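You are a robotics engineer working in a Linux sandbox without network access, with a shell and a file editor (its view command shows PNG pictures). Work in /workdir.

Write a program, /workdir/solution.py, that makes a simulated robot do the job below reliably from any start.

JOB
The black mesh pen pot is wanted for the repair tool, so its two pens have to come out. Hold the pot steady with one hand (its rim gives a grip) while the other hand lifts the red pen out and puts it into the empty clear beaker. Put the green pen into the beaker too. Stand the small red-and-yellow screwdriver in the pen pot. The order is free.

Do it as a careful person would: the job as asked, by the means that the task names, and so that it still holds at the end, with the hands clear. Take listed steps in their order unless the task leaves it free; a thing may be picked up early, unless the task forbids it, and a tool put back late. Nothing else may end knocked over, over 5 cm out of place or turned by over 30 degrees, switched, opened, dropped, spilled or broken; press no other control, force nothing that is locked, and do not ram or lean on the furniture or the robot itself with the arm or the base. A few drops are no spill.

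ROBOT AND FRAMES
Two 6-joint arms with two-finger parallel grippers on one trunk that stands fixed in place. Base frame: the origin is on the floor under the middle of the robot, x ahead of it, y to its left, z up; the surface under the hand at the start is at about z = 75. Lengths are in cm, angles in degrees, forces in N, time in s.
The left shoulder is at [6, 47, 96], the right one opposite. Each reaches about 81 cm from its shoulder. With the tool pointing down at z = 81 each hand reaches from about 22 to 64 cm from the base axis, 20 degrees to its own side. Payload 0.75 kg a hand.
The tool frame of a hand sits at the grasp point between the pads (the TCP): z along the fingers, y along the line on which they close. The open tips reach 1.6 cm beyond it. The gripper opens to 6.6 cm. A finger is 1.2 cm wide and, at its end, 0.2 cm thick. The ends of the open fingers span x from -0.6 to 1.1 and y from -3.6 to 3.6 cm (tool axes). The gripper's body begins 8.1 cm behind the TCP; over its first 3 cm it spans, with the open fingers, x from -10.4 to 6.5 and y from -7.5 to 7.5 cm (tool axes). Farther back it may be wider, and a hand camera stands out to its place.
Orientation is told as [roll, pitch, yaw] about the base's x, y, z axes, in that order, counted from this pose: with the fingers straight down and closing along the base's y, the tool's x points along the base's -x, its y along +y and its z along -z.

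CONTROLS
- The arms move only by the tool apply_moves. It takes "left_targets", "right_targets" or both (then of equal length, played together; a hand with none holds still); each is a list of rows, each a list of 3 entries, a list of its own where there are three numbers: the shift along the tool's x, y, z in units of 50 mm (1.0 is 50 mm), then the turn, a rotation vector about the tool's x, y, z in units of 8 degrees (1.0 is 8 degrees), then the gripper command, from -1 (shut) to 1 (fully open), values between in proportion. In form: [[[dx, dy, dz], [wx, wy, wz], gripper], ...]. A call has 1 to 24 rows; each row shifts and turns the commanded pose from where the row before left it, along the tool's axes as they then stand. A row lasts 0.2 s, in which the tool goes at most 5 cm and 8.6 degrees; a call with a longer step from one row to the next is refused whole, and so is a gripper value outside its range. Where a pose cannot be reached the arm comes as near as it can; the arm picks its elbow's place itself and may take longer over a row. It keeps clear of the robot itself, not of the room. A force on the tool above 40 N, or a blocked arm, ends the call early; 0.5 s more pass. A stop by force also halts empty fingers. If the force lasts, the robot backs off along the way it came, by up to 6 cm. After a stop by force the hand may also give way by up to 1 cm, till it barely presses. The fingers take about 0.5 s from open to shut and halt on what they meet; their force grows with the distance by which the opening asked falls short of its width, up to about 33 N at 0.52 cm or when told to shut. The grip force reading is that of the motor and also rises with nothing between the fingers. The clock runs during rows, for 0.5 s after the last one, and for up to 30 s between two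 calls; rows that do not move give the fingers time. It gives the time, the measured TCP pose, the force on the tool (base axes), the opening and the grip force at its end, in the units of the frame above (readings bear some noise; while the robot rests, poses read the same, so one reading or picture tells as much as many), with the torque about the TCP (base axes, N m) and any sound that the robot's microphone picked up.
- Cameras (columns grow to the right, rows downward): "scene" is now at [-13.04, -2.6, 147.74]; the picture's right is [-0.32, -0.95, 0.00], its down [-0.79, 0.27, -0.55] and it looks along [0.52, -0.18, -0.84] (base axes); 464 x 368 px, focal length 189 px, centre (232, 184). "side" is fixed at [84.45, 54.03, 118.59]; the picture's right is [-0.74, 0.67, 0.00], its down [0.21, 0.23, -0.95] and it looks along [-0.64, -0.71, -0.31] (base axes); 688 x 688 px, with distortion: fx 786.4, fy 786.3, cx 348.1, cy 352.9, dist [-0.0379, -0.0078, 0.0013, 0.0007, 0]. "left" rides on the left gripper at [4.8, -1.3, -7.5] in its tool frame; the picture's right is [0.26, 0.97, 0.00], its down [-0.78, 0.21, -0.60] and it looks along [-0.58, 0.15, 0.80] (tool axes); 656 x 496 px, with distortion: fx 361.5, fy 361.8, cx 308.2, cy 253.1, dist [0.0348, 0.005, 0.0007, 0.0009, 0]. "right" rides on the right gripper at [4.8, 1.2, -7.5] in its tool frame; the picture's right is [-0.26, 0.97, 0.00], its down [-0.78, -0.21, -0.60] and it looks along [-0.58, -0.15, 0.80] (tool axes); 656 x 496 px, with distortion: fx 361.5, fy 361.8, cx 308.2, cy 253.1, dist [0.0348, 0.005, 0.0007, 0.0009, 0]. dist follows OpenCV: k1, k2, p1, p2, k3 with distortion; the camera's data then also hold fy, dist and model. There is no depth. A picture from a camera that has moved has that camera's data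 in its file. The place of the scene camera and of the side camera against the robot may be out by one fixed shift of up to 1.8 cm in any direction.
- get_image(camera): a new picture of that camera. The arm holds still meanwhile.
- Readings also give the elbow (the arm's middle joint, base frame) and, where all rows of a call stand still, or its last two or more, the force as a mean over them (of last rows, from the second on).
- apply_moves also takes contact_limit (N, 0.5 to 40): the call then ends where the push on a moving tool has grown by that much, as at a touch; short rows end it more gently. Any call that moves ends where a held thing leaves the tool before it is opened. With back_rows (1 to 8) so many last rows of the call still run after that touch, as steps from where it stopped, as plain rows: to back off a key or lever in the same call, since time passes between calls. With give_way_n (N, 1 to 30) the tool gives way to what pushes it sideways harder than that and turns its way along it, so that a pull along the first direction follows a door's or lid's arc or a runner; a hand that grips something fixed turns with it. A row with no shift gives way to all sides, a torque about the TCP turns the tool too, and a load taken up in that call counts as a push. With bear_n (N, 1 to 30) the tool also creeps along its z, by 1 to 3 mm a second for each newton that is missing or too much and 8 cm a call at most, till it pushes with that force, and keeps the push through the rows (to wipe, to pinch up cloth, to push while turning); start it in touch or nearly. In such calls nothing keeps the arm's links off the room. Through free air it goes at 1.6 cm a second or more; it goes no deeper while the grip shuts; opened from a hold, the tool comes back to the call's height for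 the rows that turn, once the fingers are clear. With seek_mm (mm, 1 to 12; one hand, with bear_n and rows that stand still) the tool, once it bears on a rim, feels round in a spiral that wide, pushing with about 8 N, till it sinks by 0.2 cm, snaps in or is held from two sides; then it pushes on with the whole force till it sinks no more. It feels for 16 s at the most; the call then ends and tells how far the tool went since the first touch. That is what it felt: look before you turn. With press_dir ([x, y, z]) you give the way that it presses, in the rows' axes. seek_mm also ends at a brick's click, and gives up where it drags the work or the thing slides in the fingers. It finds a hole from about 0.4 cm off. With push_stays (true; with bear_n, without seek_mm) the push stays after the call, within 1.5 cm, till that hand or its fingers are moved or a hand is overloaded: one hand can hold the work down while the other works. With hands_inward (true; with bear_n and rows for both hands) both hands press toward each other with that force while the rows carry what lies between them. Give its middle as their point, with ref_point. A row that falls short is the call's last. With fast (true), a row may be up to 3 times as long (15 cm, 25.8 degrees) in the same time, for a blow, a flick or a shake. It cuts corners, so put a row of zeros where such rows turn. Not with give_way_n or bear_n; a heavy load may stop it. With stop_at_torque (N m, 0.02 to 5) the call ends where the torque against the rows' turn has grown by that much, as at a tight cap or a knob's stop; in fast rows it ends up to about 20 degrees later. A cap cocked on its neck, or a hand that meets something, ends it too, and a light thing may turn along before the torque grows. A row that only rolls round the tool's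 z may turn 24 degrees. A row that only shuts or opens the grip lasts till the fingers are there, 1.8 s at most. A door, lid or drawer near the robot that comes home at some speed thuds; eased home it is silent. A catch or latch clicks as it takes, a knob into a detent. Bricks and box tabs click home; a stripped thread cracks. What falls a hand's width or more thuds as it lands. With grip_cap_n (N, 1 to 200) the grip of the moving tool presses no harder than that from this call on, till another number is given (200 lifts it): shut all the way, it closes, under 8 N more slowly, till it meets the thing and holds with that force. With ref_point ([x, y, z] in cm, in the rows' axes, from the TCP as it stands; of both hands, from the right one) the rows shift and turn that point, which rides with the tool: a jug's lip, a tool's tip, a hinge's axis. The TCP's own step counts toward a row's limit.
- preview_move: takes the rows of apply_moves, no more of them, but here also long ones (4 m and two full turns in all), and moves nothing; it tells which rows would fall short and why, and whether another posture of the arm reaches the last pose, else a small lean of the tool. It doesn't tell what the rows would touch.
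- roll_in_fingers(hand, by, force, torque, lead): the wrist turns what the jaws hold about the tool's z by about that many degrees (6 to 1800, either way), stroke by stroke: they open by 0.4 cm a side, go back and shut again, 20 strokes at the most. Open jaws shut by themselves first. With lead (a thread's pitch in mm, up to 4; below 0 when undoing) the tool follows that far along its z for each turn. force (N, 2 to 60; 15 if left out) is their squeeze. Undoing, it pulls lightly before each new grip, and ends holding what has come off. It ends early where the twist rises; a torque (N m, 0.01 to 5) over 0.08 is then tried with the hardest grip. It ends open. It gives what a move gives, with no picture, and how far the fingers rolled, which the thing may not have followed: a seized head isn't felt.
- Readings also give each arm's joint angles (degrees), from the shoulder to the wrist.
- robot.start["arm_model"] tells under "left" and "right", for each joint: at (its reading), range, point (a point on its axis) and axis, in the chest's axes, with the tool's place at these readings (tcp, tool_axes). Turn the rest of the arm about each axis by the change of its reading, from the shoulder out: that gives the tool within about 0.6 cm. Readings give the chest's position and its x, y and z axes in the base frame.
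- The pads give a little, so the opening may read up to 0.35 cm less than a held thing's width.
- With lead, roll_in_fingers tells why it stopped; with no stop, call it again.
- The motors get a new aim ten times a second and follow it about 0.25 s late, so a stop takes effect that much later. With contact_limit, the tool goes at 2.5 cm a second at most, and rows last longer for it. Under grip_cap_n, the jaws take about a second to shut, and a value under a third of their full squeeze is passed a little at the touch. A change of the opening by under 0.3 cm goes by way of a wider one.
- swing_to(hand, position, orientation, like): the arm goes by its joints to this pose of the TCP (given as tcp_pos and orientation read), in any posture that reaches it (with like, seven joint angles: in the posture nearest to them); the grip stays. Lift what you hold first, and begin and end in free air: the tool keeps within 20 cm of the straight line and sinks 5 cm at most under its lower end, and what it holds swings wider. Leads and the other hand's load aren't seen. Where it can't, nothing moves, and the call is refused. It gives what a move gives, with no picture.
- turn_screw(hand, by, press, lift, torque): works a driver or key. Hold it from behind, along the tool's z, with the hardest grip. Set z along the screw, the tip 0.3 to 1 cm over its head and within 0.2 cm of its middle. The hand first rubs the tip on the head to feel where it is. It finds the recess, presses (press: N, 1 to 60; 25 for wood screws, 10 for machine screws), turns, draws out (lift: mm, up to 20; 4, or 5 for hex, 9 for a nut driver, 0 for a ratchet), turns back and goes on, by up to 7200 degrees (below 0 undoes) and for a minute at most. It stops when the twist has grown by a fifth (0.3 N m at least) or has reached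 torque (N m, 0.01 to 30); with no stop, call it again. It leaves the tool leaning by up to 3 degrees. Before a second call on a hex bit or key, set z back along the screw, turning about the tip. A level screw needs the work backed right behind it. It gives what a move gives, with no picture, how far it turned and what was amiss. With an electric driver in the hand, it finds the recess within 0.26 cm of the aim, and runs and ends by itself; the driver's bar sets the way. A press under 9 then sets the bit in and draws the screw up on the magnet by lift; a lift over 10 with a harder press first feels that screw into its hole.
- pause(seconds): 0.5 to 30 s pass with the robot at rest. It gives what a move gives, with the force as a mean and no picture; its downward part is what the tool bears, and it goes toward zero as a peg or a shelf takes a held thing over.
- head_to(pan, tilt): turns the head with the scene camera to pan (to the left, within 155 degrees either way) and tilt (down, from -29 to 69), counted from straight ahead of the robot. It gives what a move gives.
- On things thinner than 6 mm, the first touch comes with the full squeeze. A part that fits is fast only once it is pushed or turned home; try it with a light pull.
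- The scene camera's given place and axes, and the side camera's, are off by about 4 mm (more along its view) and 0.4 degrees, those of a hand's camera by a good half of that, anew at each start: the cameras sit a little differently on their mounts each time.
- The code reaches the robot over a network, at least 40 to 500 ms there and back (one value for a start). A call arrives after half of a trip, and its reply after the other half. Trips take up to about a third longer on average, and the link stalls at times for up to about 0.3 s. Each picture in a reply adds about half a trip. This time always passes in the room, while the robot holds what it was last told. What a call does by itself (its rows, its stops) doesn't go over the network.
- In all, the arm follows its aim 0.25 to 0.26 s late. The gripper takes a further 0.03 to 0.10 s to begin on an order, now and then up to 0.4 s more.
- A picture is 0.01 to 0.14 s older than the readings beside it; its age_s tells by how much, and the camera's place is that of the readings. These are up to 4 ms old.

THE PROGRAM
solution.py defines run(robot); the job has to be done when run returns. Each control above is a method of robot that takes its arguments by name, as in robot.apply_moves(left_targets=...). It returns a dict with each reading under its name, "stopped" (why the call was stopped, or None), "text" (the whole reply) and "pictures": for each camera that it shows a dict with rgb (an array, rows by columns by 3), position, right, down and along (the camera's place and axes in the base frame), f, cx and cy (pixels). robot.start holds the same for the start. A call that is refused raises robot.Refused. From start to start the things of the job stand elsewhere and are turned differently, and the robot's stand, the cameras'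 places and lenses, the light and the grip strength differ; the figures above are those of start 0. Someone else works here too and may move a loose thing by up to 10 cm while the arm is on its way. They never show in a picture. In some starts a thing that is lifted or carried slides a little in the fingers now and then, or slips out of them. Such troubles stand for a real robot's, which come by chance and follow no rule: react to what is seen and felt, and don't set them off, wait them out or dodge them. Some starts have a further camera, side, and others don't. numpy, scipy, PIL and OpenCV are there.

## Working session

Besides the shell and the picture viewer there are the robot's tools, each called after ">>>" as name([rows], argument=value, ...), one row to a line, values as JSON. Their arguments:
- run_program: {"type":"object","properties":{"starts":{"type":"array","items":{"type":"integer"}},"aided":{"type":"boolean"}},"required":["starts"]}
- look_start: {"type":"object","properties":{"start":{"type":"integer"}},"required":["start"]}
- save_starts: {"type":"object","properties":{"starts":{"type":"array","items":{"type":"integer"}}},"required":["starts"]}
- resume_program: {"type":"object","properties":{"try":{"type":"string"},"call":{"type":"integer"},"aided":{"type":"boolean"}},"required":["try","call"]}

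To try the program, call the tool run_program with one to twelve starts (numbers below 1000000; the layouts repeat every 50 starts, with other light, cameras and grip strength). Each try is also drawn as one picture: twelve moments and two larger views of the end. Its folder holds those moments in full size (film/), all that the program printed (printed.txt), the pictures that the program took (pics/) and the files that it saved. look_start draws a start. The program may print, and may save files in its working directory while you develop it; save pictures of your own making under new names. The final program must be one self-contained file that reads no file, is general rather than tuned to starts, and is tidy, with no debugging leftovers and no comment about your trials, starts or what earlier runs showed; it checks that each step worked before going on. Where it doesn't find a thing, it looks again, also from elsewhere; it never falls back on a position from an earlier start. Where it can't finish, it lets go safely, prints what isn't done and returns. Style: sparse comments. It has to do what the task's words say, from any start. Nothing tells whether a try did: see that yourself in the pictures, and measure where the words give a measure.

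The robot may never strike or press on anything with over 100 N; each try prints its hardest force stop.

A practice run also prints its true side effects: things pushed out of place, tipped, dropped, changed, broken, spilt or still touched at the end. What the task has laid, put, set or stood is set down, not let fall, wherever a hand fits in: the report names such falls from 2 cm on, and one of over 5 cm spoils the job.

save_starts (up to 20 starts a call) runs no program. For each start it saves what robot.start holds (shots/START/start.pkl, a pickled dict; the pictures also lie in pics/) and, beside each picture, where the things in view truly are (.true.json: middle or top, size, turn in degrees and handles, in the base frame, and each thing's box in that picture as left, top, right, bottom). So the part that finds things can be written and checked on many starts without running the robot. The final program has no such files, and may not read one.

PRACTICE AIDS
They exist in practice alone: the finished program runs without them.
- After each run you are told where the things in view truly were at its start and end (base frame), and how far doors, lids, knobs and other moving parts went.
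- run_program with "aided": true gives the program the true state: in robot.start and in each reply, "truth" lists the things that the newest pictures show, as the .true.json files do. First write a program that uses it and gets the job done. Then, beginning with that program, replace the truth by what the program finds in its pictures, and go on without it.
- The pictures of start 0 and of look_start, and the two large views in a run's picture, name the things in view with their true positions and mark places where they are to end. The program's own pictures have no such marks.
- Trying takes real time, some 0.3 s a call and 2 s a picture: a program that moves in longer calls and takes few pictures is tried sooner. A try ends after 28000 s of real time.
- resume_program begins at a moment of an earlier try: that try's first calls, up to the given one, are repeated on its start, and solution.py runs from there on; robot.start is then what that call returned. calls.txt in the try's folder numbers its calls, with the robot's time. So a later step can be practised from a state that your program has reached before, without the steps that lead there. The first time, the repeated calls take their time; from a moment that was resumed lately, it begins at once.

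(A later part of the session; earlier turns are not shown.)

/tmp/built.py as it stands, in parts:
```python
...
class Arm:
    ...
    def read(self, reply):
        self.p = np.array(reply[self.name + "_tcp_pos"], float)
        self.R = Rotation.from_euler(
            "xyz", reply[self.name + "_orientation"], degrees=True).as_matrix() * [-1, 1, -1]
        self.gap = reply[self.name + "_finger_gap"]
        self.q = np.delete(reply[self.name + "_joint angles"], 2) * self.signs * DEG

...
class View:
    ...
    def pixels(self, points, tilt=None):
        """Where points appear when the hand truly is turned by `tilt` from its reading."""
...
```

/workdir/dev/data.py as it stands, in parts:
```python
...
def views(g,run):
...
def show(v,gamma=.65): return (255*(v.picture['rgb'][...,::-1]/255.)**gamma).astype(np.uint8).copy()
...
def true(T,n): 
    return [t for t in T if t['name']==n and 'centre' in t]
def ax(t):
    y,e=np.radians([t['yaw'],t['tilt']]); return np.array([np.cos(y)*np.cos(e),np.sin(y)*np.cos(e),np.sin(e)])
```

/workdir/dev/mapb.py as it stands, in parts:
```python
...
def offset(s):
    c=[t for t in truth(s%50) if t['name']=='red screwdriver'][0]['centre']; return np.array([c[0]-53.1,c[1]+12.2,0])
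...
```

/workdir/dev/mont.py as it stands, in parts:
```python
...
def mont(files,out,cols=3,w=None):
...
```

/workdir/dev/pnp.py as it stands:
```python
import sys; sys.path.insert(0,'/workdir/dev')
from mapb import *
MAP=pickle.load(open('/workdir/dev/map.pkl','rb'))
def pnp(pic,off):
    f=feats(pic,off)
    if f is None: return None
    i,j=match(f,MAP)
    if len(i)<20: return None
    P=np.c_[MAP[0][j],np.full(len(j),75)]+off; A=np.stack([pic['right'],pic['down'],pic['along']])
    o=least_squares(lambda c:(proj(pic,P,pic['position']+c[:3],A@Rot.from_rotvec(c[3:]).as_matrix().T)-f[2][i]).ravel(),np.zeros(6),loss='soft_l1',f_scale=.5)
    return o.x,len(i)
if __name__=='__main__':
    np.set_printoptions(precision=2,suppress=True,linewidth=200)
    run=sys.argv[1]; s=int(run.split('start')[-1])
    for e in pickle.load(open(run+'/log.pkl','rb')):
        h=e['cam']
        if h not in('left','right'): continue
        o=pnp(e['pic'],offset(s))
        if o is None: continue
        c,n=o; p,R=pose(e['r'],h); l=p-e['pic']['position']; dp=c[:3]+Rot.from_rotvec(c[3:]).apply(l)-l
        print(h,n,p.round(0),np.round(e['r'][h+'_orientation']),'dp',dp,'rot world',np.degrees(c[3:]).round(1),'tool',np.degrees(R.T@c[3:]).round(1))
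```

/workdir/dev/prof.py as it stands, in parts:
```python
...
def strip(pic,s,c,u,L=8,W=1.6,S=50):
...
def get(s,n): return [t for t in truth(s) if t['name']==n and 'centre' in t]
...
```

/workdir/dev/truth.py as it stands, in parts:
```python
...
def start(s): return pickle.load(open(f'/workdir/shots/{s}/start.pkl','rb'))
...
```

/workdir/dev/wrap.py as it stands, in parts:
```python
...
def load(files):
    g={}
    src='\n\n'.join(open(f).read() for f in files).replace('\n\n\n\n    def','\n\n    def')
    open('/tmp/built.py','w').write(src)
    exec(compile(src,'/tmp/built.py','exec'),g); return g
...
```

```bash
cd /workdir; for f in src/d_view.py src/e_vessel.py; do echo "#### $f"; cat $f; done
```

```text
#### src/d_view.py
# ---------------------------------------------------------------- pictures

HIDDEN, DARK, RED, GREEN, WARM = range(-1, 4)

# Edges of one finger in the tool frame, y counted from its pad at the tip.
FINGER_EDGES = np.array([
    [[-0.25, 0.016, 1.53], [-1.839, 0.452, -3.0]],
    [[-0.05, 0.002, 1.674], [0.6, 0.002, 1.674]],
    [[0.857, 0.425, 1.3], [1.554, 1.756, -2.0]]])
FINGER_BLADE = np.array(
    [[x, y, 1.67] for x in (-0.2, 0.8) for y in (0, 0.28)]
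    + [[x, y, -4.3] for x in (-2.3, 2.05) for y in (0.58, 2.7)]
    + [[x, y, -7.0] for x in (-2.8, 2.0) for y in (0.65, 2.8)])
FINGER_KNUCKLE = np.array([[1.9 + 1.05 * np.cos(a), y, -5.3 + 1.05 * np.sin(a)]
                           for a in np.arange(12) * 30 * DEG for y in (0.6, 2.8)])


class View:
    """A picture of a hand camera, placed by the arm's readings."""

    def __init__(self, picture, arm, other=None):
        self.picture, self.q, self.R = picture, arm.q, arm.R
        self.axes = np.array([picture["right"], picture["down"], picture["along"]])
        self.p = picture["position"] - arm.R @ arm.lens
        self.eye = self.p + arm.R @ arm.eye
        rgb = picture["rgb"].astype(np.float32)
        rgb *= 130 / max(np.percentile(rgb, 85), 30)
        self.rgb, self.cache = rgb, {}
        r, g, b = np.moveaxis(np.log(cv2.GaussianBlur(rgb, (0, 0), 0.8) + 12), -1, 0)
        self.maps = np.stack([-np.sqrt(rgb.max(-1)) / 4, r - g, g - (r + b) / 2, r - b])
        hidden = np.zeros(rgb.shape[:2], np.uint8)
        for part in (FINGER_BLADE, FINGER_KNUCKLE):
            for side in (1, -1):
                corners = self.p + ((part + [0, arm.gap / 2, 0]) * [1, side, 1]) @ self.R.T
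                cv2.fillConvexPoly(hidden, cv2.convexHull(self.pixels(corners).astype(np.int32)), 1)
        for centre, radius in zip(*other.spheres(other.q, other.gap)) if other else ():
            depth = (centre - self.eye) @ self.axes[2]
            if depth > 0.5 * norm(centre - self.eye):
                size = int(picture["f"] * (radius + 0.3) / depth)
                cv2.circle(hidden, self.pixels(centre).astype(int).tolist(), size, 1, -1)
        self.free = 1 - cv2.dilate(hidden, np.ones((9, 9), np.uint8)).astype(np.float32)

    def pixels(self, points, tilt=None):
        """Where points appear when the hand truly is turned by `tilt` from its reading."""
        if tilt is not None:
            points = self.p + (points - self.p) @ rotation(tilt)
        x, y, z = np.moveaxis((points - self.eye) @ self.axes.T, -1, 0)
        z = np.maximum(z, 0.3 * np.hypot(x, y) + 1e-6)
        x, y, pic = x / z, y / z, self.picture
        k1, k2, p1, p2 = pic.get("dist", np.zeros(5))[:4]
        r = np.minimum(x * x + y * y, 1.5)
        gain = 1 + k1 * r + k2 * r * r + 2 * (p1 * y + p2 * x)
        return np.stack([pic["cx"] - 0.5 + pic["f"] * (x * gain + p2 * r),
                         pic["cy"] - 0.5 + pic.get("fy", pic["f"]) * (y * gain + p1 * r)], -1)

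    def true_eye(self, tilt):
        return self.p + rotation(tilt) @ (self.eye - self.p)

    def scale(self, point):
        return self.picture["f"] / norm(point - self.eye)

    def slopes(self, blur, wires=0):
        """Gradients of the maps; dark lines thinner than `wires` pixels are wiped out first."""
        key = round(blur * 2) / 2, int(wires / 2) * 2 + 1
        if key not in self.cache:
            disc = cv2.getStructuringElement(cv2.MORPH_ELLIPSE, (key[1], key[1]))
            maps = [cv2.morphologyEx(self.maps[DARK], cv2.MORPH_OPEN, disc), *self.maps[1:]]
            self.cache[key] = [np.dstack(np.gradient(cv2.GaussianBlur(m, (0, 0), key[0]))[::-1])
                               * np.float32(np.hypot(key[0], 1)) for m in maps]
        return self.cache[key]


def sample(image, uv):
    flat = uv.reshape(-1, 2).astype(np.float32)
    sheet = np.resize(flat, (len(flat) // 512 + 1, 512, 2))
    values = cv2.remap(image, sheet, None, cv2.INTER_LINEAR)
    return values.reshape(-1, *image.shape[2:])[:len(flat)].reshape(uv.shape[:-1] + image.shape[2:])


def drawn(view, points, inward, tilt=None):
    uv = view.pixels(points, tilt)
    return uv, unit(view.pixels(points + 0.02 * inward, tilt) - uv)


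def fit_outline(outline, slopes, free, x, prior, cov, reaches, noise=3.0):
    """Pull an outline onto the picture's edges.

    outline(x) gives pixels, their inward normals and the map that rises inward at each.
    Returns the parameters, their covariance, and the numbers of matched and visible points.
    """
    stiffness, x = np.linalg.inv(cov), np.array(x, float)
    for reach in reaches:
        uv, normal, channel = outline(x)
        offsets = np.arange(-reach - 0.5, reach + 0.6, 0.25)
        probes = uv[:, None] + offsets[:, None] * normal[:, None]
        rise = np.zeros(probes.shape[:2])
        for c in set(channel) - {HIDDEN}:
            pick = channel == c
            slope = sample(slopes[c], probes[pick])
            across = dot(slope, normal[pick, None, ::-1] * [1, -1])
            rise[pick] = dot(slope, normal[pick, None]) - 0.7 * abs(across)
        best = np.argmax(rise * np.exp(-0.5 * (offsets / reach) ** 2), axis=1)
        strength = np.clip(rise[np.arange(len(uv)), best] / 0.04 - 0.25, 0, 1)
        edge = uv + offsets[best, None] * normal
        visible = (np.minimum(sample(free, edge), sample(free, uv)) > 0.99) & (channel != HIDDEN)
        J = np.stack([dot(outline(x + 1e-4 * e)[0] - uv, normal) / 1e-4 for e in np.eye(len(x))], 1)
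        miss = offsets[best]
        for _ in range(3):
            weight = visible * strength / (1 + (2.5 * miss / reach) ** 2) / noise ** 2
            H = J.T @ (J * weight[:, None]) + stiffness
            step = np.linalg.solve(H, J.T @ (weight * offsets[best]) + stiffness @ (prior - x))
            miss = offsets[best] - J @ step
        x += step
    matched = visible * strength * (abs(miss) < 0.6 * reaches[-1])
    return x, np.linalg.inv(H), matched.sum(), visible.sum()


def best_shift(field, uv, normal, reach):
    """The best shift of an outline over a gradient field padded by `reach`, and its score."""
    size = 2 * reach + 1
    score = np.zeros((size, size), np.float32)
    for (u, v), (a, b) in zip(np.round(uv).astype(int).tolist(), normal.tolist()):
        if 0 <= u <= field.shape[2] - size and 0 <= v <= field.shape[1] - size:
            score += a * field[0, v:v + size, u:u + size] + b * field[1, v:v + size, u:u + size]
    _, top, _, place = cv2.minMaxLoc(score)
    return np.array(place) - reach, top


def calibrate(arm, picture):
    """Find where the camera sits on the hand from the outline of the open fingers."""
    arm.eye = arm.lens = arm.R.T @ (picture["position"] - arm.p)
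    view = View(picture, arm)
    arm.sight = view.axes @ arm.R
    points, inward = [], []
    for side in (1, -1):
        for (a, b), count in zip(FINGER_EDGES, (24, 8, 20)):
            points.append((np.linspace(a, b, count) + [0, arm.gap / 2, 0]) * [1, side, 1])
            normal = unit(np.cross((b - a) * [1, side, 1], points[-1] - arm.eye))
            core = [0.2, side * (arm.gap / 2 + 0.7), 0] - points[-1]
            inward.append(normal * np.sign(dot(normal, core))[:, None])
    points, inward = np.vstack(points), np.vstack(inward) @ arm.R.T

    def outline(shift):
        uv, normal = drawn(view, arm.p + (points - shift[..., None, :]) @ arm.R.T, inward)
        return uv, normal, np.full(len(points), DARK)

    shifts = RNG.normal(0, 0.28, (4000, 3))
    uv, normal, _ = outline(shifts)
    rise = dot(sample(view.slopes(3)[DARK], uv), normal)
    start = shifts[np.argmax(np.minimum(rise, 0.25).sum(1))]
    shift, _, matched, _ = fit_outline(outline, view.slopes(1), np.ones_like(view.free), start,
                                       np.zeros(3), np.eye(3) * 0.25 ** 2, (8, 4, 2.5, 2.5), 2.0)
    arm.eye = arm.lens + shift
    return matched / len(points) > 0.55
#### src/e_vessel.py
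class Vessel:
    """A round vessel: its dark rings are (radius, height, half width, half height)."""

    def __init__(self, name, rim, base, bore, wires):
        self.name, self.rim, self.base, self.bore, self.wires = name, rim, base, bore, wires
        self.radius, self.height = rim[0] + rim[2], rim[1] + rim[3]

    def outline(self, view, x):
        """Edge pixels for the foot's place x[:3] and the hand's tilt x[3:]."""
        foot, eye = x[:3], view.true_eye(x[3:]) - x[:3]
        radial = heading(np.arange(48) * 7.5 * DEG)
        rings = [(self.rim, 1), (self.rim, -1)] + [(self.base, 1)] * bool(self.base)
        points, inward, hidden = [], [], []
        for ring, side in rings:
            centre = ring[0] * radial + ring[1] * UP
            normal = side * unit(np.cross(centre - eye, np.cross(UP, radial)))
            thickness = norm([ring[2] * dot(normal, radial), ring[3] * normal[:, 2]], 1.3, axis=0)
            points.append(centre + normal * thickness[:, None])
            inward.append(-normal)
            hidden.append(np.zeros(len(radial), bool))
            if self.base:
                radius, height, a, b = self.base if ring is self.rim else self.rim
                ray = (points[-1] - eye) / np.minimum(points[-1] - eye, -0.1)[:, 2:]
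                beyond = norm((eye + ray * (height - eye[2]))[:, :2], axis=1) - radius
                band = a + b * norm(ray[:, :2], axis=1)
                hidden[-1] = (beyond if ring is self.rim else abs(beyond)) < band
        uv, normal = drawn(view, foot + np.vstack(points), np.vstack(inward), x[3:])
        return uv, normal, np.where(np.concatenate(hidden), HIDDEN, DARK)

    def fit(self, view, prior, cov, guesses=None):
        """The best fit in a picture: parameters, covariance and how much of it was seen."""
        def outline(x):
            return self.outline(view, x)

        def mouth(x):
            return view.pixels(x[:3] + self.height * UP, x[3:])

        if guesses is None:
            guesses = np.vstack([prior, RNG.multivariate_normal(prior, cov, 40)])
        scale = view.scale(np.median(guesses, axis=0)[:3] + self.height * UP)
        reach, grain = int(np.clip(2.5 * scale, 20, 36)), np.clip(scale / 18, 0.6, 1.5)
        slope = view.slopes(1.5 * grain, self.wires * scale)[DARK]
        field = np.moveaxis(slope, -1, 0) * view.free / (norm(slope, axis=-1) + 0.03)
        field = np.pad(field, [(0, 0), (reach, reach), (reach, reach)])
        stiffness, starts = np.linalg.inv(cov), []
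        for x in guesses:
            uv, normal, channel = outline(x)
            shift, score = best_shift(field, uv[channel == DARK], normal[channel == DARK], reach)
            J = np.stack([(mouth(x + 1e-4 * e) - mouth(x)) / 1e-4 for e in np.eye(6)], 1)
            x = x + cov @ J.T @ np.linalg.solve(J @ cov @ J.T + 0.01 * np.eye(2), shift)
            starts.append((score - 0.3 * (x - prior) @ stiffness @ (x - prior), x))
        starts = [x for _, x in sorted(starts, key=lambda start: -start[0])[:10]]
        slopes = view.slopes(1, self.wires * scale)
        fits = [fit_outline(outline, slopes, view.free, x, prior, cov,
                            grain * np.array([7, 5, 3.5, 2.5, 2.5])) for x in starts + [prior]]
        x, cov, matched, visible = max(
            fits, key=lambda f: f[2] - 0.5 * (f[0] - prior) @ stiffness @ (f[0] - prior))
        return x, cov, matched / max(visible, 50)
```

```bash
cd /workdir; for f in solution.py dev/wrap.py dev/collect.py dev/data.py dev/truth.py dev/mont.py dev/dims.py; do echo "#### $f"; cat $f; done
```

```text
#### solution.py
import sys; sys.path.insert(0,'/workdir/dev')
import wrap
def run(robot):
    wrap.go(robot,['/workdir/src/a_base.py','/workdir/src/b_arm.py','/workdir/src/c_move.py','/workdir/dev/collect.py'])
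#### dev/wrap.py
import pickle,glob,traceback,time
class Rec:
    def __init__(s,robot):
        s._r=robot; s.start=robot.start; s.Refused=robot.Refused; s.log=[]; s.last=robot.start
    def note(s,**k): s.log.append(('note',k,None))
    def __getattr__(s,n):
        def f(**k):
            o=getattr(s._r,n)(**k); s.log.append((n,k,o))
            if n!='get_image': s.last=o
            ex=[l for l in o['text'].split('\n') if any(w in l for w in('reach','sound','heard','slip','left the'))]
            if o['stopped'] or ex: print('  [call',len([e for e in s.log if e[0]!='note']),n,o['stopped'],ex,']')
            return o
        return f
def load(files):
    g={}
    src='\n\n'.join(open(f).read() for f in files).replace('\n\n\n\n    def','\n\n    def')
    open('/tmp/built.py','w').write(src)
    exec(compile(src,'/tmp/built.py','exec'),g); return g
def go(robot,files):
    g=load(files); r=Rec(robot)
    try: g['run'](r)
    finally:
        for n,k,o in r.log:
            if o: o.pop('text',None) if n=='get_image' else None
        pickle.dump((robot.start,r.log),open('log.pkl','wb'))
#### dev/collect.py
def clearance(arm, q, other, cyl, gap=None):
    c, r = arm.spheres(q, gap)
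    x, z = c[..., 0], c[..., 2]
    d = np.minimum(np.minimum(z - TABLE, 72 - x), np.minimum(outside(x - STAND_FRONT, z - STAND_TOP), outside(39 - x, z - 79)))
    for centre, radius, top in cyl:
        d = np.minimum(d, outside(norm(c[..., :2] - centre[:2], axis=-1) - radius, z - top))
    oc, orad = other.spheres(other.q)
    d = np.minimum(d, (distances(c, oc) - orad).min(-1) - 1)
    own = (distances(c[..., 11:15, :], c[..., :7, :])).min((-1, -2)) - 4.5
    return np.minimum((d - r).min(-1), own)
def route(arm, goal, clear):
    for n in (0, 60, 200):
        via = (arm.q + goal) / 2 + RNG.normal(size=(max(n,1), 6)) * (n>0) * np.array([.25, .3, .3, .4, .4, .3])
        via = via[np.argsort(norm(via - (arm.q + goal) / 2, axis=1))]
        for v in via:
            path = np.vstack([np.linspace(arm.q, v, 15), np.linspace(v, goal, 15)])[1:]
            if arm.leeway(v) > -0.1 and clear(path).min() > 1.5: return [v, goal]
def run(robot):
    T = robot.start['truth']; get = lambda n: np.array([t for t in T if t['name'] == n and 'centre' in t][0]['centre'])
    L, Rr = Arm(robot, 'left'), Arm(robot, 'right')
    pot, bk, sd = get('pen pot'), get('lab beaker'), get('red screwdriver')
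    cyl = [(pot, 5, 88), (bk, 4, 85)]
    def goto(a, q, opening=None):
        o = L if a is Rr else Rr
        path = route(a, q, lambda q: clearance(a, q, o, cyl))
        if path is None: print('no route'); return False
        ok = a.follow(path, opening)
        if not ok: print('STOP', robot.last['stopped'], [l for l in robot.last['text'].split('\n') if 'reach' in l])
        robot.note(kind='track', hand=a.name, goal=q, prev=path[0], q=a.q)
        return ok
    def view(a, target, dist, lean, px, opening=6.6):
        o = L if a is Rr else Rr
        pic = robot.start['pictures'][a.name]; a0 = Arm(robot, a.name)
        eye = a0.R.T @ (pic['position'] - a0.p); A = np.stack([pic['right'], pic['down'], pic['along']]) @ a0.R
        sight = A.T @ unit([(px[0] - 308) / 361, (px[1] - 253) / 361, 1]); n = 1500
        v = -heading(RNG.uniform(0, 7, n), RNG.uniform(*lean, n) * DEG)
        R = frame(v, RNG.normal(size=(n, 3))) @ frame(sight, [1, 0, 0]).T
        p = target - v * dist - R @ eye; q = a.solve(p, R)
        q = q[(a.leeway(q) > 0) & (abs(q[:, 4]) > .3)]
        q = q[clearance(a, q, o, cyl) > 2.5] if len(q) else q
        if not len(q): print('no view', a.name, target, dist); return
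        q = q[np.argmin(norm((q - a.q) * [1, 1, 1, .7, .5, .4], axis=1))]
        if goto(a, q, opening): robot.get_image(camera=a.name)
    park = np.array([10, -5, 85, 0, 90, 10]) * DEG
    goto(Rr, park)
    view(L, np.array([29, 15, 84.6]), 38, (0, 25), (308, 130))
    view(L, np.array([29, -5, 84.6]), 36, (15, 40), (308, 130))
    view(L, bk + [0, 0, 4.8], 20, (10, 50), (308, 90), 1.0)
    view(L, pot + [0, 0, 4], 20, (5, 35), (308, 150))
    view(L, pot + [0, 0, 4.9], 16, (45, 75), (308, 110), 3.0)
    goto(L, park * [-1, 1, 1, 1, 1, -1])
    robot.head_to(pan=0, tilt=57); robot.get_image(camera='scene')
    view(Rr, np.array([29, -8, 84.6]), 38, (0, 25), (308, 130))
    view(Rr, pot + [0, 0, 4], 19, (0, 20), (308, 150))
    view(Rr, sd, 24, (20, 70), (308, 110), 3.0)
#### dev/data.py
import sys,pickle,glob,types; sys.path.insert(0,'/workdir/dev')
import numpy as np, cv2, wrap
from mont import mont
np.set_printoptions(precision=2,suppress=True,linewidth=200)
def views(g,run):
    st,log=pickle.load(open(run+'/log.pkl','rb')); rb=types.SimpleNamespace(start=st)
    A={h:g['Arm'](rb,h) for h in('left','right')}
    for h in A:
        if not g['calibrate'](A[h],st['pictures'][h]): print('calib fail',run,h)
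    i=0
    for n,k,o in log:
        if n!='note': i+=1
        if n in('apply_moves','pause'):
            for h in A: A[h].read(o)
        if n=='get_image' and k['camera'] in A:
            h=k['camera']; v=g['View'](o['pictures'][h],A[h],A['left' if h=='right' else 'right']); v.call=i; v.truth=o.get('truth'); v.hand=h; v.arm=A[h]; v.start=st
            yield v
def show(v,gamma=.65): return (255*(v.picture['rgb'][...,::-1]/255.)**gamma).astype(np.uint8).copy()
def dots(im,uv,col=(0,255,0)):
    for u in uv.reshape(-1,2): cv2.circle(im,np.round(u*16).astype(int).tolist(),12,col,-1,cv2.LINE_AA,4)
def true(T,n): 
    return [t for t in T if t['name']==n and 'centre' in t]
def ax(t):
    y,e=np.radians([t['yaw'],t['tilt']]); return np.array([np.cos(y)*np.cos(e),np.sin(y)*np.cos(e),np.sin(e)])
#### dev/truth.py
import json,glob,pickle,os
def truth(s):
    out=[]
    for f in sorted(glob.glob(f'/workdir/shots/{s}/pics/*.true.json')):
        for t in json.load(open(f))['things']:
            t=dict(t); t.pop('box',None)
            if t not in out: out.append(t)
    return out
def start(s): return pickle.load(open(f'/workdir/shots/{s}/start.pkl','rb'))
if __name__=='__main__':
    names={}
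    for s in sorted(int(x) for x in os.listdir('/workdir/shots')):
        d=start(s)
        print(s,'L',d['left_tcp_pos'],d['left_orientation'],'R',d['right_tcp_pos'],'chest',d['chest position'],'head',d['head pan, tilt'],{c:(p['rgb'].shape[:2],p['f']) for c,p in d['pictures'].items()})
        for t in truth(s):
            names[t['name']]=names.get(t['name'],0)+1
            if t['name'] in('pen','pen pot','lab beaker','red screwdriver') and 'centre' in t:
                print('    ',t['name'],t['centre'],t['size'],t['yaw'],t['tilt'],t['foot_top_z'])
    print(names)
#### dev/mont.py
import sys,cv2,numpy as np
def mont(files,out,cols=3,w=None):
    ims=[cv2.imread(f) if isinstance(f,str) else f for f in files]
    if w: ims=[cv2.resize(i,(w,int(i.shape[0]*w/i.shape[1])),interpolation=cv2.INTER_AREA if w<i.shape[1] else cv2.INTER_CUBIC) for i in ims]
    H=max(i.shape[0] for i in ims);W=max(i.shape[1] for i in ims)
    rows=(len(ims)+cols-1)//cols
    M=np.zeros((rows*H,cols*W,3),np.uint8)
    for k,i in enumerate(ims):
        i=i.copy()
        if isinstance(files[k],str): cv2.putText(i,'/'.join(files[k].split('/')[-3::2]),(3,14),0,0.5,(0,255,255),1)
        M[k//cols*H:k//cols*H+i.shape[0],k%cols*W:k%cols*W+i.shape[1]]=i
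    cv2.imwrite(out,M)
if __name__=='__main__':
    mont(sys.argv[4:],sys.argv[1],int(sys.argv[2]),int(sys.argv[3]) or None)
#### dev/dims.py
from data import *
g=wrap.load(sorted(glob.glob('/workdir/src/[a-e]_*.py'))); globals().update(g)
POT = Vessel("pen pot", (3.86, 9.4, 0.13, 0.4), (3.87, 0.5, 0.12, 0.5), 3.63, 0.17)
BEAKER = Vessel("beaker", (3.45, 9.35, 0.1, 0.14), None, 3.15, 0)
import time
from truth import start,truth
def old():
    st=start(1); st['truth']=truth(1); rb=types.SimpleNamespace(start=st); a=Arm(rb,'left'); calibrate(a,st['pictures']['left'])
    for e in pickle.load(open('/workdir/runs/004_start1/log.pkl','rb')):
        if e['tag'] in('pot','bk'):
            a.read(e['r']); v=View(e['pic'],a); v.start=st; yield '004',(3 if e['tag']=='pot' else 2),v
ims=[];D={POT:[],BEAKER:[]}
for run,k,v in [(r,k,v) for r in sorted(glob.glob('/workdir/runs/007*')) for k,v in enumerate(views(g,r)) if k in(2,3,5)]+list(old()):
        sh,n=(BEAKER,'lab beaker') if k==2 else (POT,'pen pot')
        t=true(v.start['truth'],n)[0]; c=np.array(t['centre']); c[2]=75
        if k==2: c+=0.2*ax(t)
        t0=time.time(); cov=np.diag(np.array([.6,.6,.4,.04,.04,.04])**2)
        x,P,q=sh.fit(v,np.r_[c,0,0,0],cov); t0=time.time()-t0
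        def outline(x):
            return Vessel('',tuple(np.array(sh.rim)+[-x[6],-x[7],x[6],x[7]]) ,sh.base and tuple(np.array(sh.base)+[x[8],x[9],0,x[9]]),0,0).outline(v,x[:6])
        x2,P,m,vis=fit_outline(outline,v.slopes(1,sh.wires*v.scale(c+9.5*UP)),v.free,np.r_[x,0,0,0,0],np.r_[c,np.zeros(7)],np.diag(np.array([1,1,.5,.04,.04,.04,.1,.2,.2,.2])**2),(4,3,2,2),1)
        print(run[-7:],k,round(q,2),round(t0,1),x[:3]-c,x[3:6]/DEG,x2[6:]); D[sh].append(np.r_[(x[:3]-c)@unit(c+9*UP-v.eye),x2[6:]])
        if k>2:
            im=show(v); u,_,ch=sh.outline(v,x); dots(im,u[ch>=0]); im[v.free<.5]//=2; ims.append(im[:280,130:490])
for k in D: print(k.name,np.mean(D[k],0),np.std(D[k],0))
mont([ims[i] for i in(1,3,11,12,14,15)],'/workdir/dev/m1.png',3,450)
```

```bash
cd /workdir; ls runs/007_start0/pics; cd dev; python -c "
from data import *
g=wrap.load(sorted(glob.glob('/workdir/src/[a-e]_*.py')))
ims=[show(v) for v in views(g,'/workdir/runs/007_start3')]
mont(ims,'/workdir/dev/m1.png',3,560)
"
```

```text
000_left.json
000_left.png
000_right.json
000_right.png
000_scene.json
000_scene.png
000_side.json
000_side.png
004_left.json
004_left.png
006_left.json
006_left.png
009_left.json
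009_left.png
011_left.json
011_left.png
015_scene.json
015_scene.png
017_right.json
017_right.png
020_right.json
020_right.png
022_right.json
022_right.png
```

View /workdir/dev/m1.png

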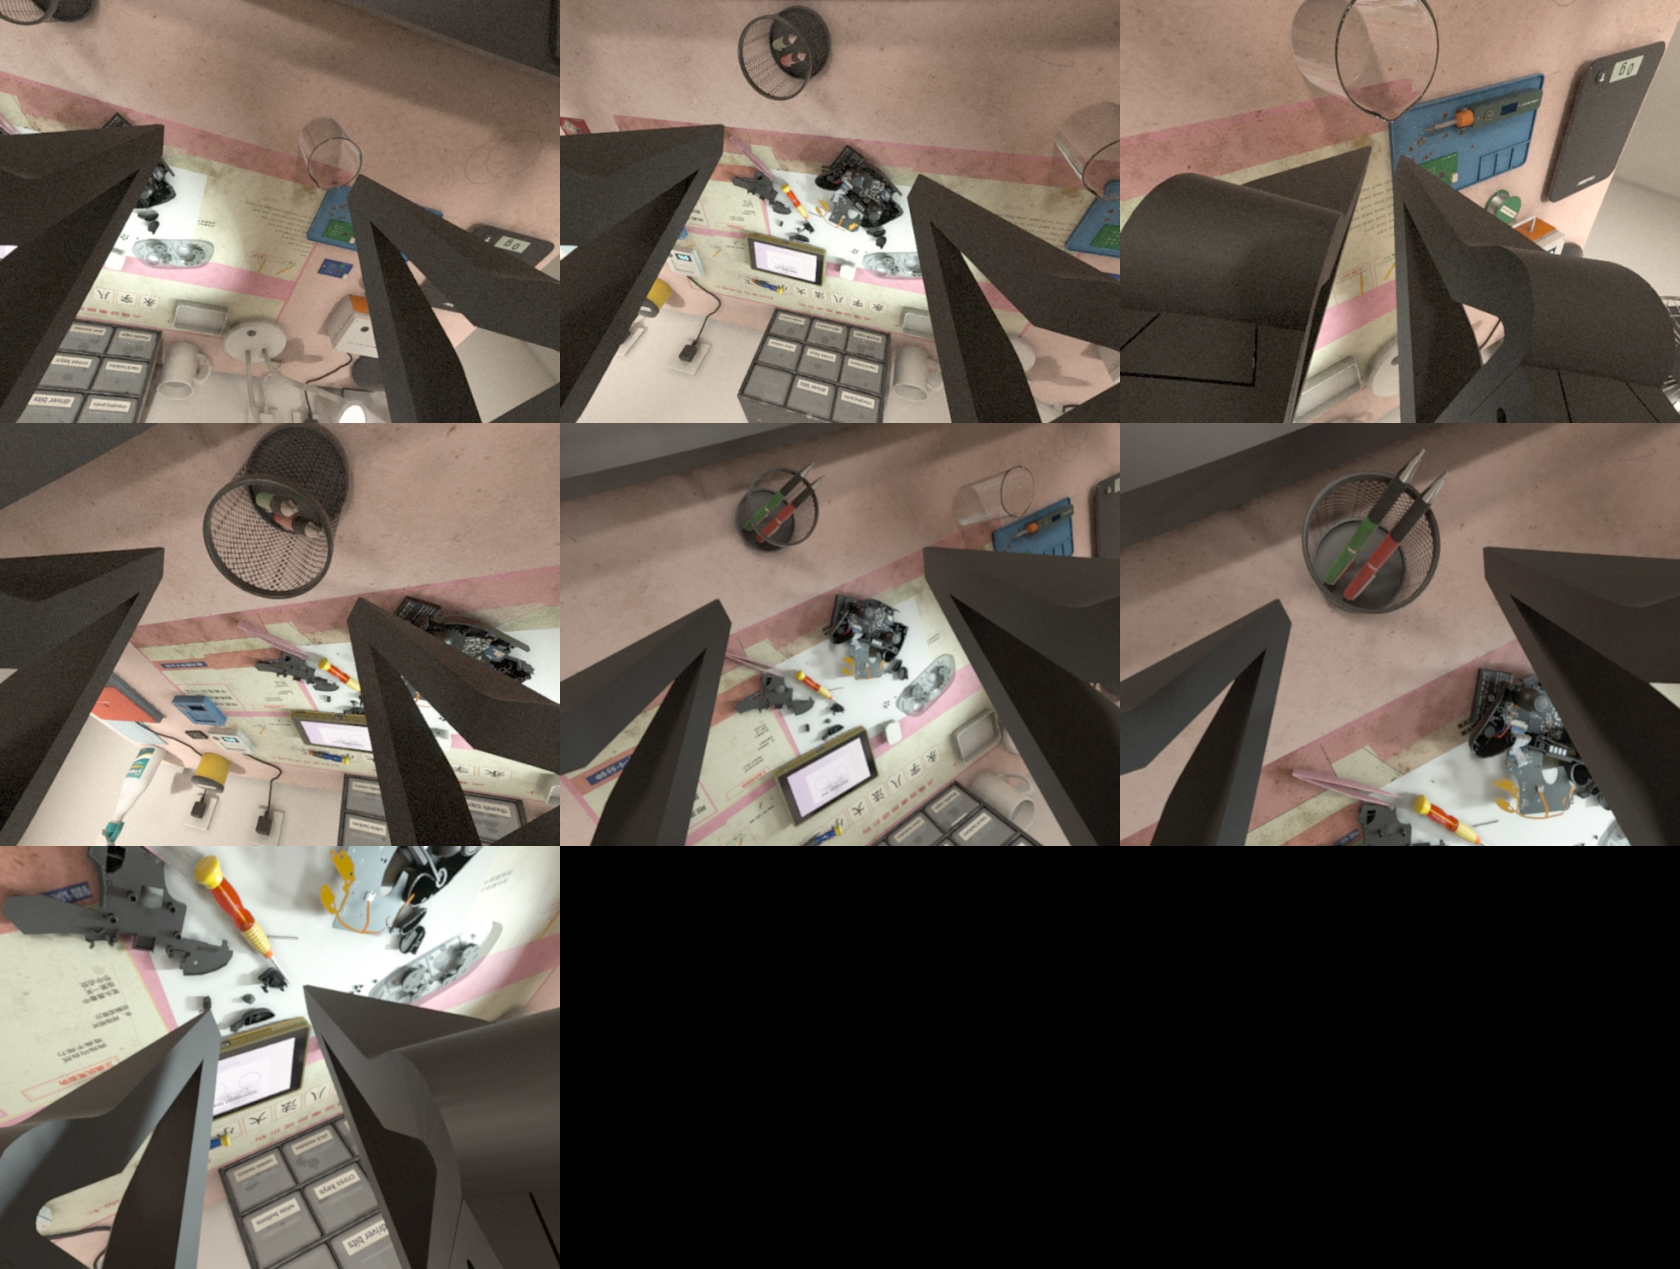

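View /workdir/start0/pics/000_side.png

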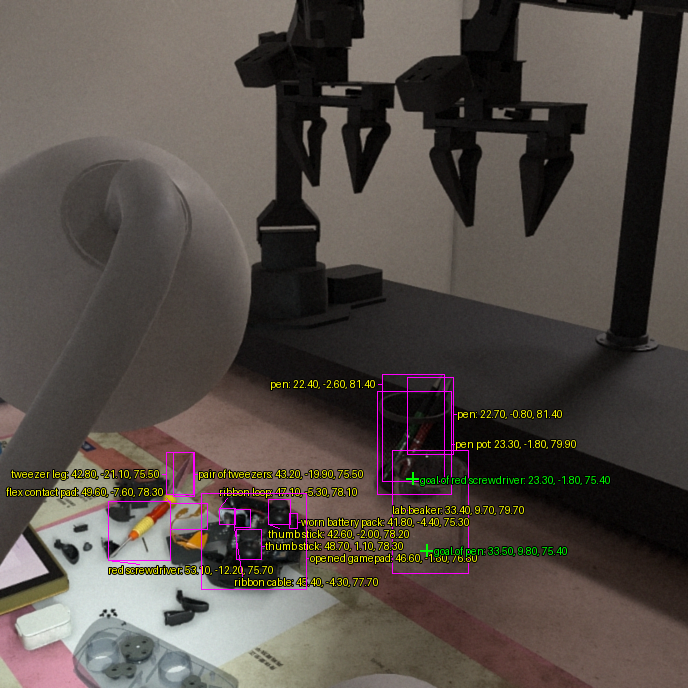

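```bash
cd /workdir/dev; python -c "
from data import *
rows=[]
for r in sorted(glob.glob('/workdir/runs/007*')):
    st,log=pickle.load(open(r+'/log.pkl','rb'))
    for n,k,o in log:
        if n=='note':
            e=np.degrees(k['goal']-k['q']); d=np.degrees(k['goal']-k['prev'])
            rows.append(np.r_[e,d]); 
            if r.endswith('t3') or r.endswith('t8'): print(r[-7:],k['hand'][0],e*np.sign(d),d.round(0))
rows=np.array(rows)
for j in range(6):
    for s in(1,-1):
        m=rows[:,6+j]*s>1.5; print(j,s,rows[m,j].mean().round(2),rows[m,j].std().round(2))
print([o['text'] for n,k,o in log if n=='apply_moves'][-1][:1500])
"
```

```text
_start3 r [-0.7  1.1  0.2 -0.   0.4 -0.3] [-14.  -2.   2.   0.  -5. -14.]
_start3 l [ 0.01  1.14  0.34  0.31 -0.04  0.61] [ 1. -5.  0. -2.  6. -2.]
_start3 l [0.13 0.88 0.4  0.27 0.33 0.28] [ -4.   2.  -1.  -1. -10.   5.]
_start3 l [-0.    0.97  0.17  0.57  0.75  0.06] [ 8.  6.  8. 11.  6. 10.]
_start3 l [ 0.12  0.59  0.64  0.54  0.03 -0.13] [-11.   1.  -1.  -9. -22.  -1.]
_start3 l [-0.7  0.7 -0.4  1.2  0.2 -0.5] [ 31. -17.   7.   1.  15.  14.]
_start3 r [ 0.54  0.37  0.46  0.25 -0.21  0.52] [10.  1.  2. 16.  2. 10.]
_start3 r [ 0.36  0.4   0.69 -0.36  0.44  0.35] [  6.   9.   6.  -0. -10.   2.]
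_start3 r [-0.09  0.4   0.38  0.41  0.45  0.05] [ -5.   4.  -2.  -8. -17. -13.]
_start8 r [-0.4  1.   0.2 -0.   0.3 -0.2] [-20.  -6.   4.   0.  -3. -20.]
_start8 l [-0.09  1.06  0.44 -0.05  0.39  0.05] [ 3. -3. -0. -3.  6.  3.]
_start8 l [0.23 0.51 0.16 0.25 0.54 0.09] [-0.  4. -3. -6. -9.  5.]
_start8 l [ 0.18  0.6   0.57  0.44  0.43 -0.07] [ 5.  6.  4.  8. -1. -2.]
_start8 l [ 0.04  0.76  0.41  0.26  0.13 -0.1 ] [ -7.   3.  -1. -10.  -6.  -1.]
_start8 l [-0.8  0.8 -0.2  1.4  0.3 -0.8] [ 25. -22.  16.  11.   2.  21.]
_start8 r [ 0.64  0.78  0.3  -0.14 -0.14  0.66] [10.  1.  2. 16.  2.  9.]
_start8 r [-0.03  0.32  0.57  0.16 -0.02  0.45] [ 10.  12.   1.   0. -10.   6.]
_start8 r [ 0.2   0.34  0.2  -1.18  0.41  1.42] [-10.   4.   0.   4. -21.  13.]
0 1 0.03 0.48
0 -1 0.14 0.3
1 1 0.67 0.24
1 -1 -1.08 0.19
2 1 0.22 0.31
2 -1 -0.6 0.28
3 1 0.33 0.63
3 -1 -0.37 0.24
4 1 0.18 0.21
4 -1 -0.3 0.24
5 1 0.19 0.46
5 -1 0.07 0.28
t: 34.0
left_tcp_pos: [41.95, 40.78, 111.41]
left_orientation: [-2.7, -9.0, 0.2]
left_ft_force: [6.0, -0.3, 0.6]
left_mean force: [5.83, -1.18, 0.53]
left_moment: [-0.09, -0.15, -0.01]
left_finger_gap: 6.56
left_grasp_force: 0.0
left_joint angles: [9.2, -4.4, 0.0, 85.3, 1.2, 89.8, 9.2]
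left_elbow: [9.6, 46.39, 126.39]
right_tcp_pos: [52.85, -14.47, 89.03]
right_orientation: [33.3, 24.3, -61.0]
right_ft_force: [-0.4, 0.7, 4.5]
right_mean force: [0.48, 0.23, 4.96]
right_moment: [-0.06, 0.23, 0.3]
right_finger_gap: 3.0
right_grasp_force: 0.0
right_joint angles: [27.6, 29.2, 0.0, 90.8, 42.7, 31.9, 64.6]
right_elbow: [23.58, -37.8, 119.29]
right joints allow a turn about the tool's z of: [110.0, -240.0]
chest position: [0.0, 0.01, 96.01]
chest axes: [[1.0, 0.0, 0.0], [0.0, 1.0, 0.0], [0.0, 0.0, 1.0]]
head pan, tilt: [0.0, 57.0]
```

```bash
cd /workdir/dev; cat prof.py; python -c "
from data import *
g=wrap.load(sorted(glob.glob('/workdir/src/[a-e]_*.py')))
ims=[]
for r in sorted(glob.glob('/workdir/runs/007*')):
    v=list(views(g,r))[-1]
    t=true(v.start['truth'],'red screwdriver'); print(t)
    u=v.pixels(np.array(t[0]['centre'])).astype(int); im=np.pad(show(v,1),((150,150),(150,150),(0,0)))
    ims.append(im[u[1]+30:u[1]+240,u[0]+40:u[0]+250])
mont(ims,'/workdir/dev/m1.png',3,520)
"
```

```text
import sys; sys.path.insert(0,'/workdir/dev')
from pnp import *
def strip(pic,s,c,u,L=8,W=1.6,S=50):
    x,n=pnp(pic,offset(s)); C=pic['position']+x[:3]; A=np.stack([pic['right'],pic['down'],pic['along']])@Rot.from_rotvec(x[3:]).as_matrix().T
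    c=np.array(c); v=unit(np.cross(u,c-C))
    a,b=np.meshgrid(np.arange(-L,L,1/S),np.arange(-W,W,1/S))
    uv=proj(pic,c+a[...,None]*u+b[...,None]*v,C,A).astype(np.float32)
    im=cv2.remap(pic['rgb'][...,::-1],uv[...,0],uv[...,1],cv2.INTER_CUBIC); im=(255*(im/255.)**.6).astype(np.uint8)
    for k in range(-L,L):
        im[::5,int((k+L)*S)]=(0,255,255); cv2.putText(im,str(k),(int((k+L)*S)+2,12),0,.4,(0,255,255))
    for k in(-1,-.5,0,.5,1): im[int((k+W)*S),::8]=(255,255,0)
    return im
def ax(t):
    y,e=np.radians([t['yaw'],t['tilt']]); return np.array([np.cos(y)*np.cos(e),np.sin(y)*np.cos(e),np.sin(e)])
def get(s,n): return [t for t in truth(s) if t['name']==n and 'centre' in t]
L=pickle.load(open('runs/006_start32/log.pkl','rb'))
o=[strip(L[-4]['pic'],32,t['centre'],ax(t)) for t in get(32,'pen')]
o+=[strip(start(1)['pictures']['right'],1,t['centre'],ax(t)) for t in get(1,'pen')]
t=get(1,'red screwdriver')[0]
o+=[strip(start(1)['pictures']['side'],1,t['centre'],ax(t)),strip(start(6)['pictures']['side'],6,t['centre'],ax(t))]
cv2.imwrite('dev/m1.png',np.vstack([np.hstack(o[i:i+2]) for i in(0,2,4)]))
[{'name': 'red screwdriver', 'centre': [53.1, -12.2, 75.7], 'size': [10.7, 1.3, 1.4], 'yaw': -151.0, 'tilt': 1, 'foot_top_z': [74.9, 76.4]}]
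[{'name': 'red screwdriver', 'centre': [53.1, -12.2, 75.7], 'size': [10.7, 1.3, 1.4], 'yaw': -151.0, 'tilt': 1, 'foot_top_z': [74.9, 76.4]}]
[{'name': 'red screwdriver', 'centre': [53.1, -12.2, 75.7], 'size': [10.7, 1.3, 1.4], 'yaw': -151.0, 'tilt': 1, 'foot_top_z': [74.9, 76.4]}]
[{'name': 'red screwdriver', 'centre': [58.1, -12.2, 75.7], 'size': [10.7, 1.3, 1.4], 'yaw': -151.0, 'tilt': 1, 'foot_top_z': [74.9, 76.4]}]
[{'name': 'red screwdriver', 'centre': [53.1, -12.2, 75.7], 'size': [10.7, 1.3, 1.4], 'yaw': -151.0, 'tilt': 1, 'foot_top_z': [74.9, 76.4]}]
[{'name': 'red screwdriver', 'centre': [58.1, -7.2, 75.7], 'size': [10.7, 1.3, 1.4], 'yaw': -151.0, 'tilt': 1, 'foot_top_z': [74.9, 76.4]}]
```

View /workdir/dev/m1.png

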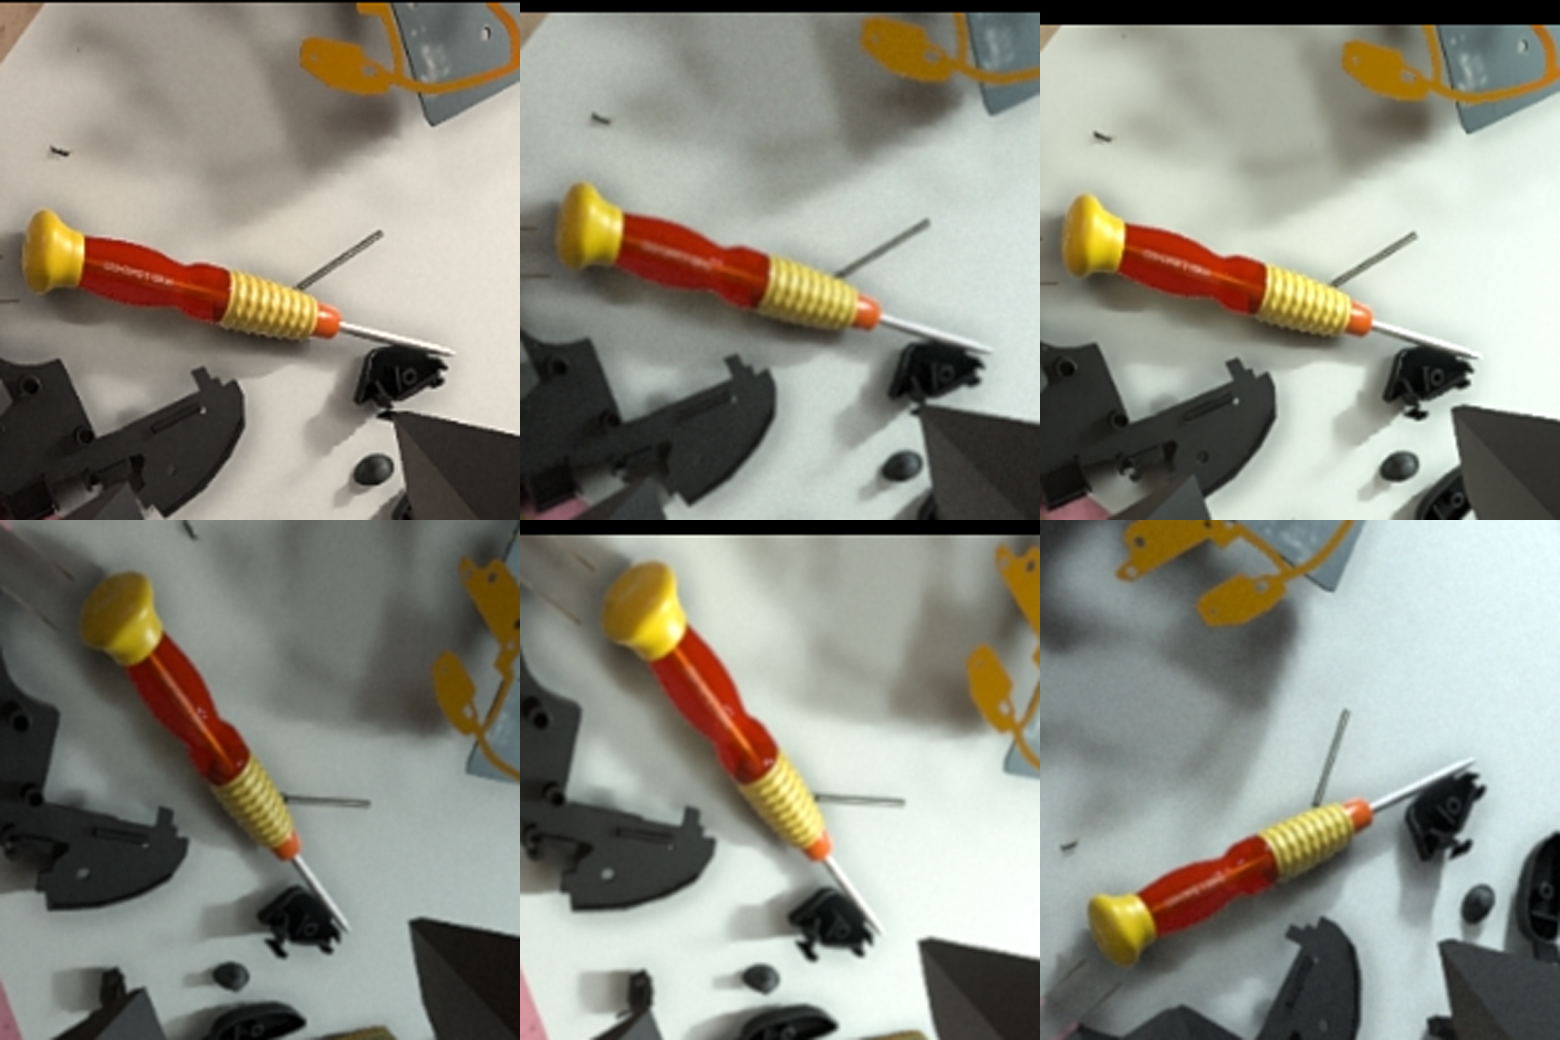

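```bash
cd /workdir; cat dev/pnp.py; cat > dev/prof2.py <<'E'
import sys; sys.path.insert(0,'/workdir/dev')
src=open('/workdir/dev/prof.py').read().split("L=pickle")[0]; exec(src)
import data,glob
g=data.wrap.load(sorted(glob.glob('/workdir/src/[a-e]_*.py')))
o=[]
for s in (0,3,12,28):
    v=list(data.views(g,f'/workdir/runs/007_start{s}'))[-1]
    t=get(s,'red screwdriver')[0]
    print(pnp(v.picture,offset(s)), v.eye, t['centre'])
    o.append(strip(v.picture,s,t['centre'],ax(t),S=90))
cv2.imwrite('dev/m1.png',np.vstack(o))
E
python dev/prof2.py
```

```text
import sys; sys.path.insert(0,'/workdir/dev')
from mapb import *
MAP=pickle.load(open('/workdir/dev/map.pkl','rb'))
def pnp(pic,off):
    f=feats(pic,off)
    if f is None: return None
    i,j=match(f,MAP)
    if len(i)<20: return None
    P=np.c_[MAP[0][j],np.full(len(j),75)]+off; A=np.stack([pic['right'],pic['down'],pic['along']])
    o=least_squares(lambda c:(proj(pic,P,pic['position']+c[:3],A@Rot.from_rotvec(c[3:]).as_matrix().T)-f[2][i]).ravel(),np.zeros(6),loss='soft_l1',f_scale=.5)
    return o.x,len(i)
if __name__=='__main__':
    np.set_printoptions(precision=2,suppress=True,linewidth=200)
    run=sys.argv[1]; s=int(run.split('start')[-1])
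    for e in pickle.load(open(run+'/log.pkl','rb')):
        h=e['cam']
        if h not in('left','right'): continue
        o=pnp(e['pic'],offset(s))
        if o is None: continue
        c,n=o; p,R=pose(e['r'],h); l=p-e['pic']['position']; dp=c[:3]+Rot.from_rotvec(c[3:]).apply(l)-l
        print(h,n,p.round(0),np.round(e['r'][h+'_orientation']),'dp',dp,'rot world',np.degrees(c[3:]).round(1),'tool',np.degrees(R.T@c[3:]).round(1))
(array([ 0.2 , -0.19,  0.26,  0.01,  0.02,  0.03]), 31) [ 46.21 -17.8   98.2 ] [53.1, -12.2, 75.7]
(array([ 0.01,  0.19,  0.18,  0.03,  0.03, -0.06]), 38) [ 41.4  -19.97  95.48] [53.1, -12.2, 75.7]
(array([-0.45,  0.16, -0.38, -0.04, -0.01,  0.05]), 31) [ 46.11 -18.04  98.12] [53.1, -12.2, 75.7]
(array([ 0.17, -0.79,  0.49,  0.06,  0.05, -0.04]), 35) [ 46.   -20.05  95.34] [58.1, -12.2, 75.7]
```

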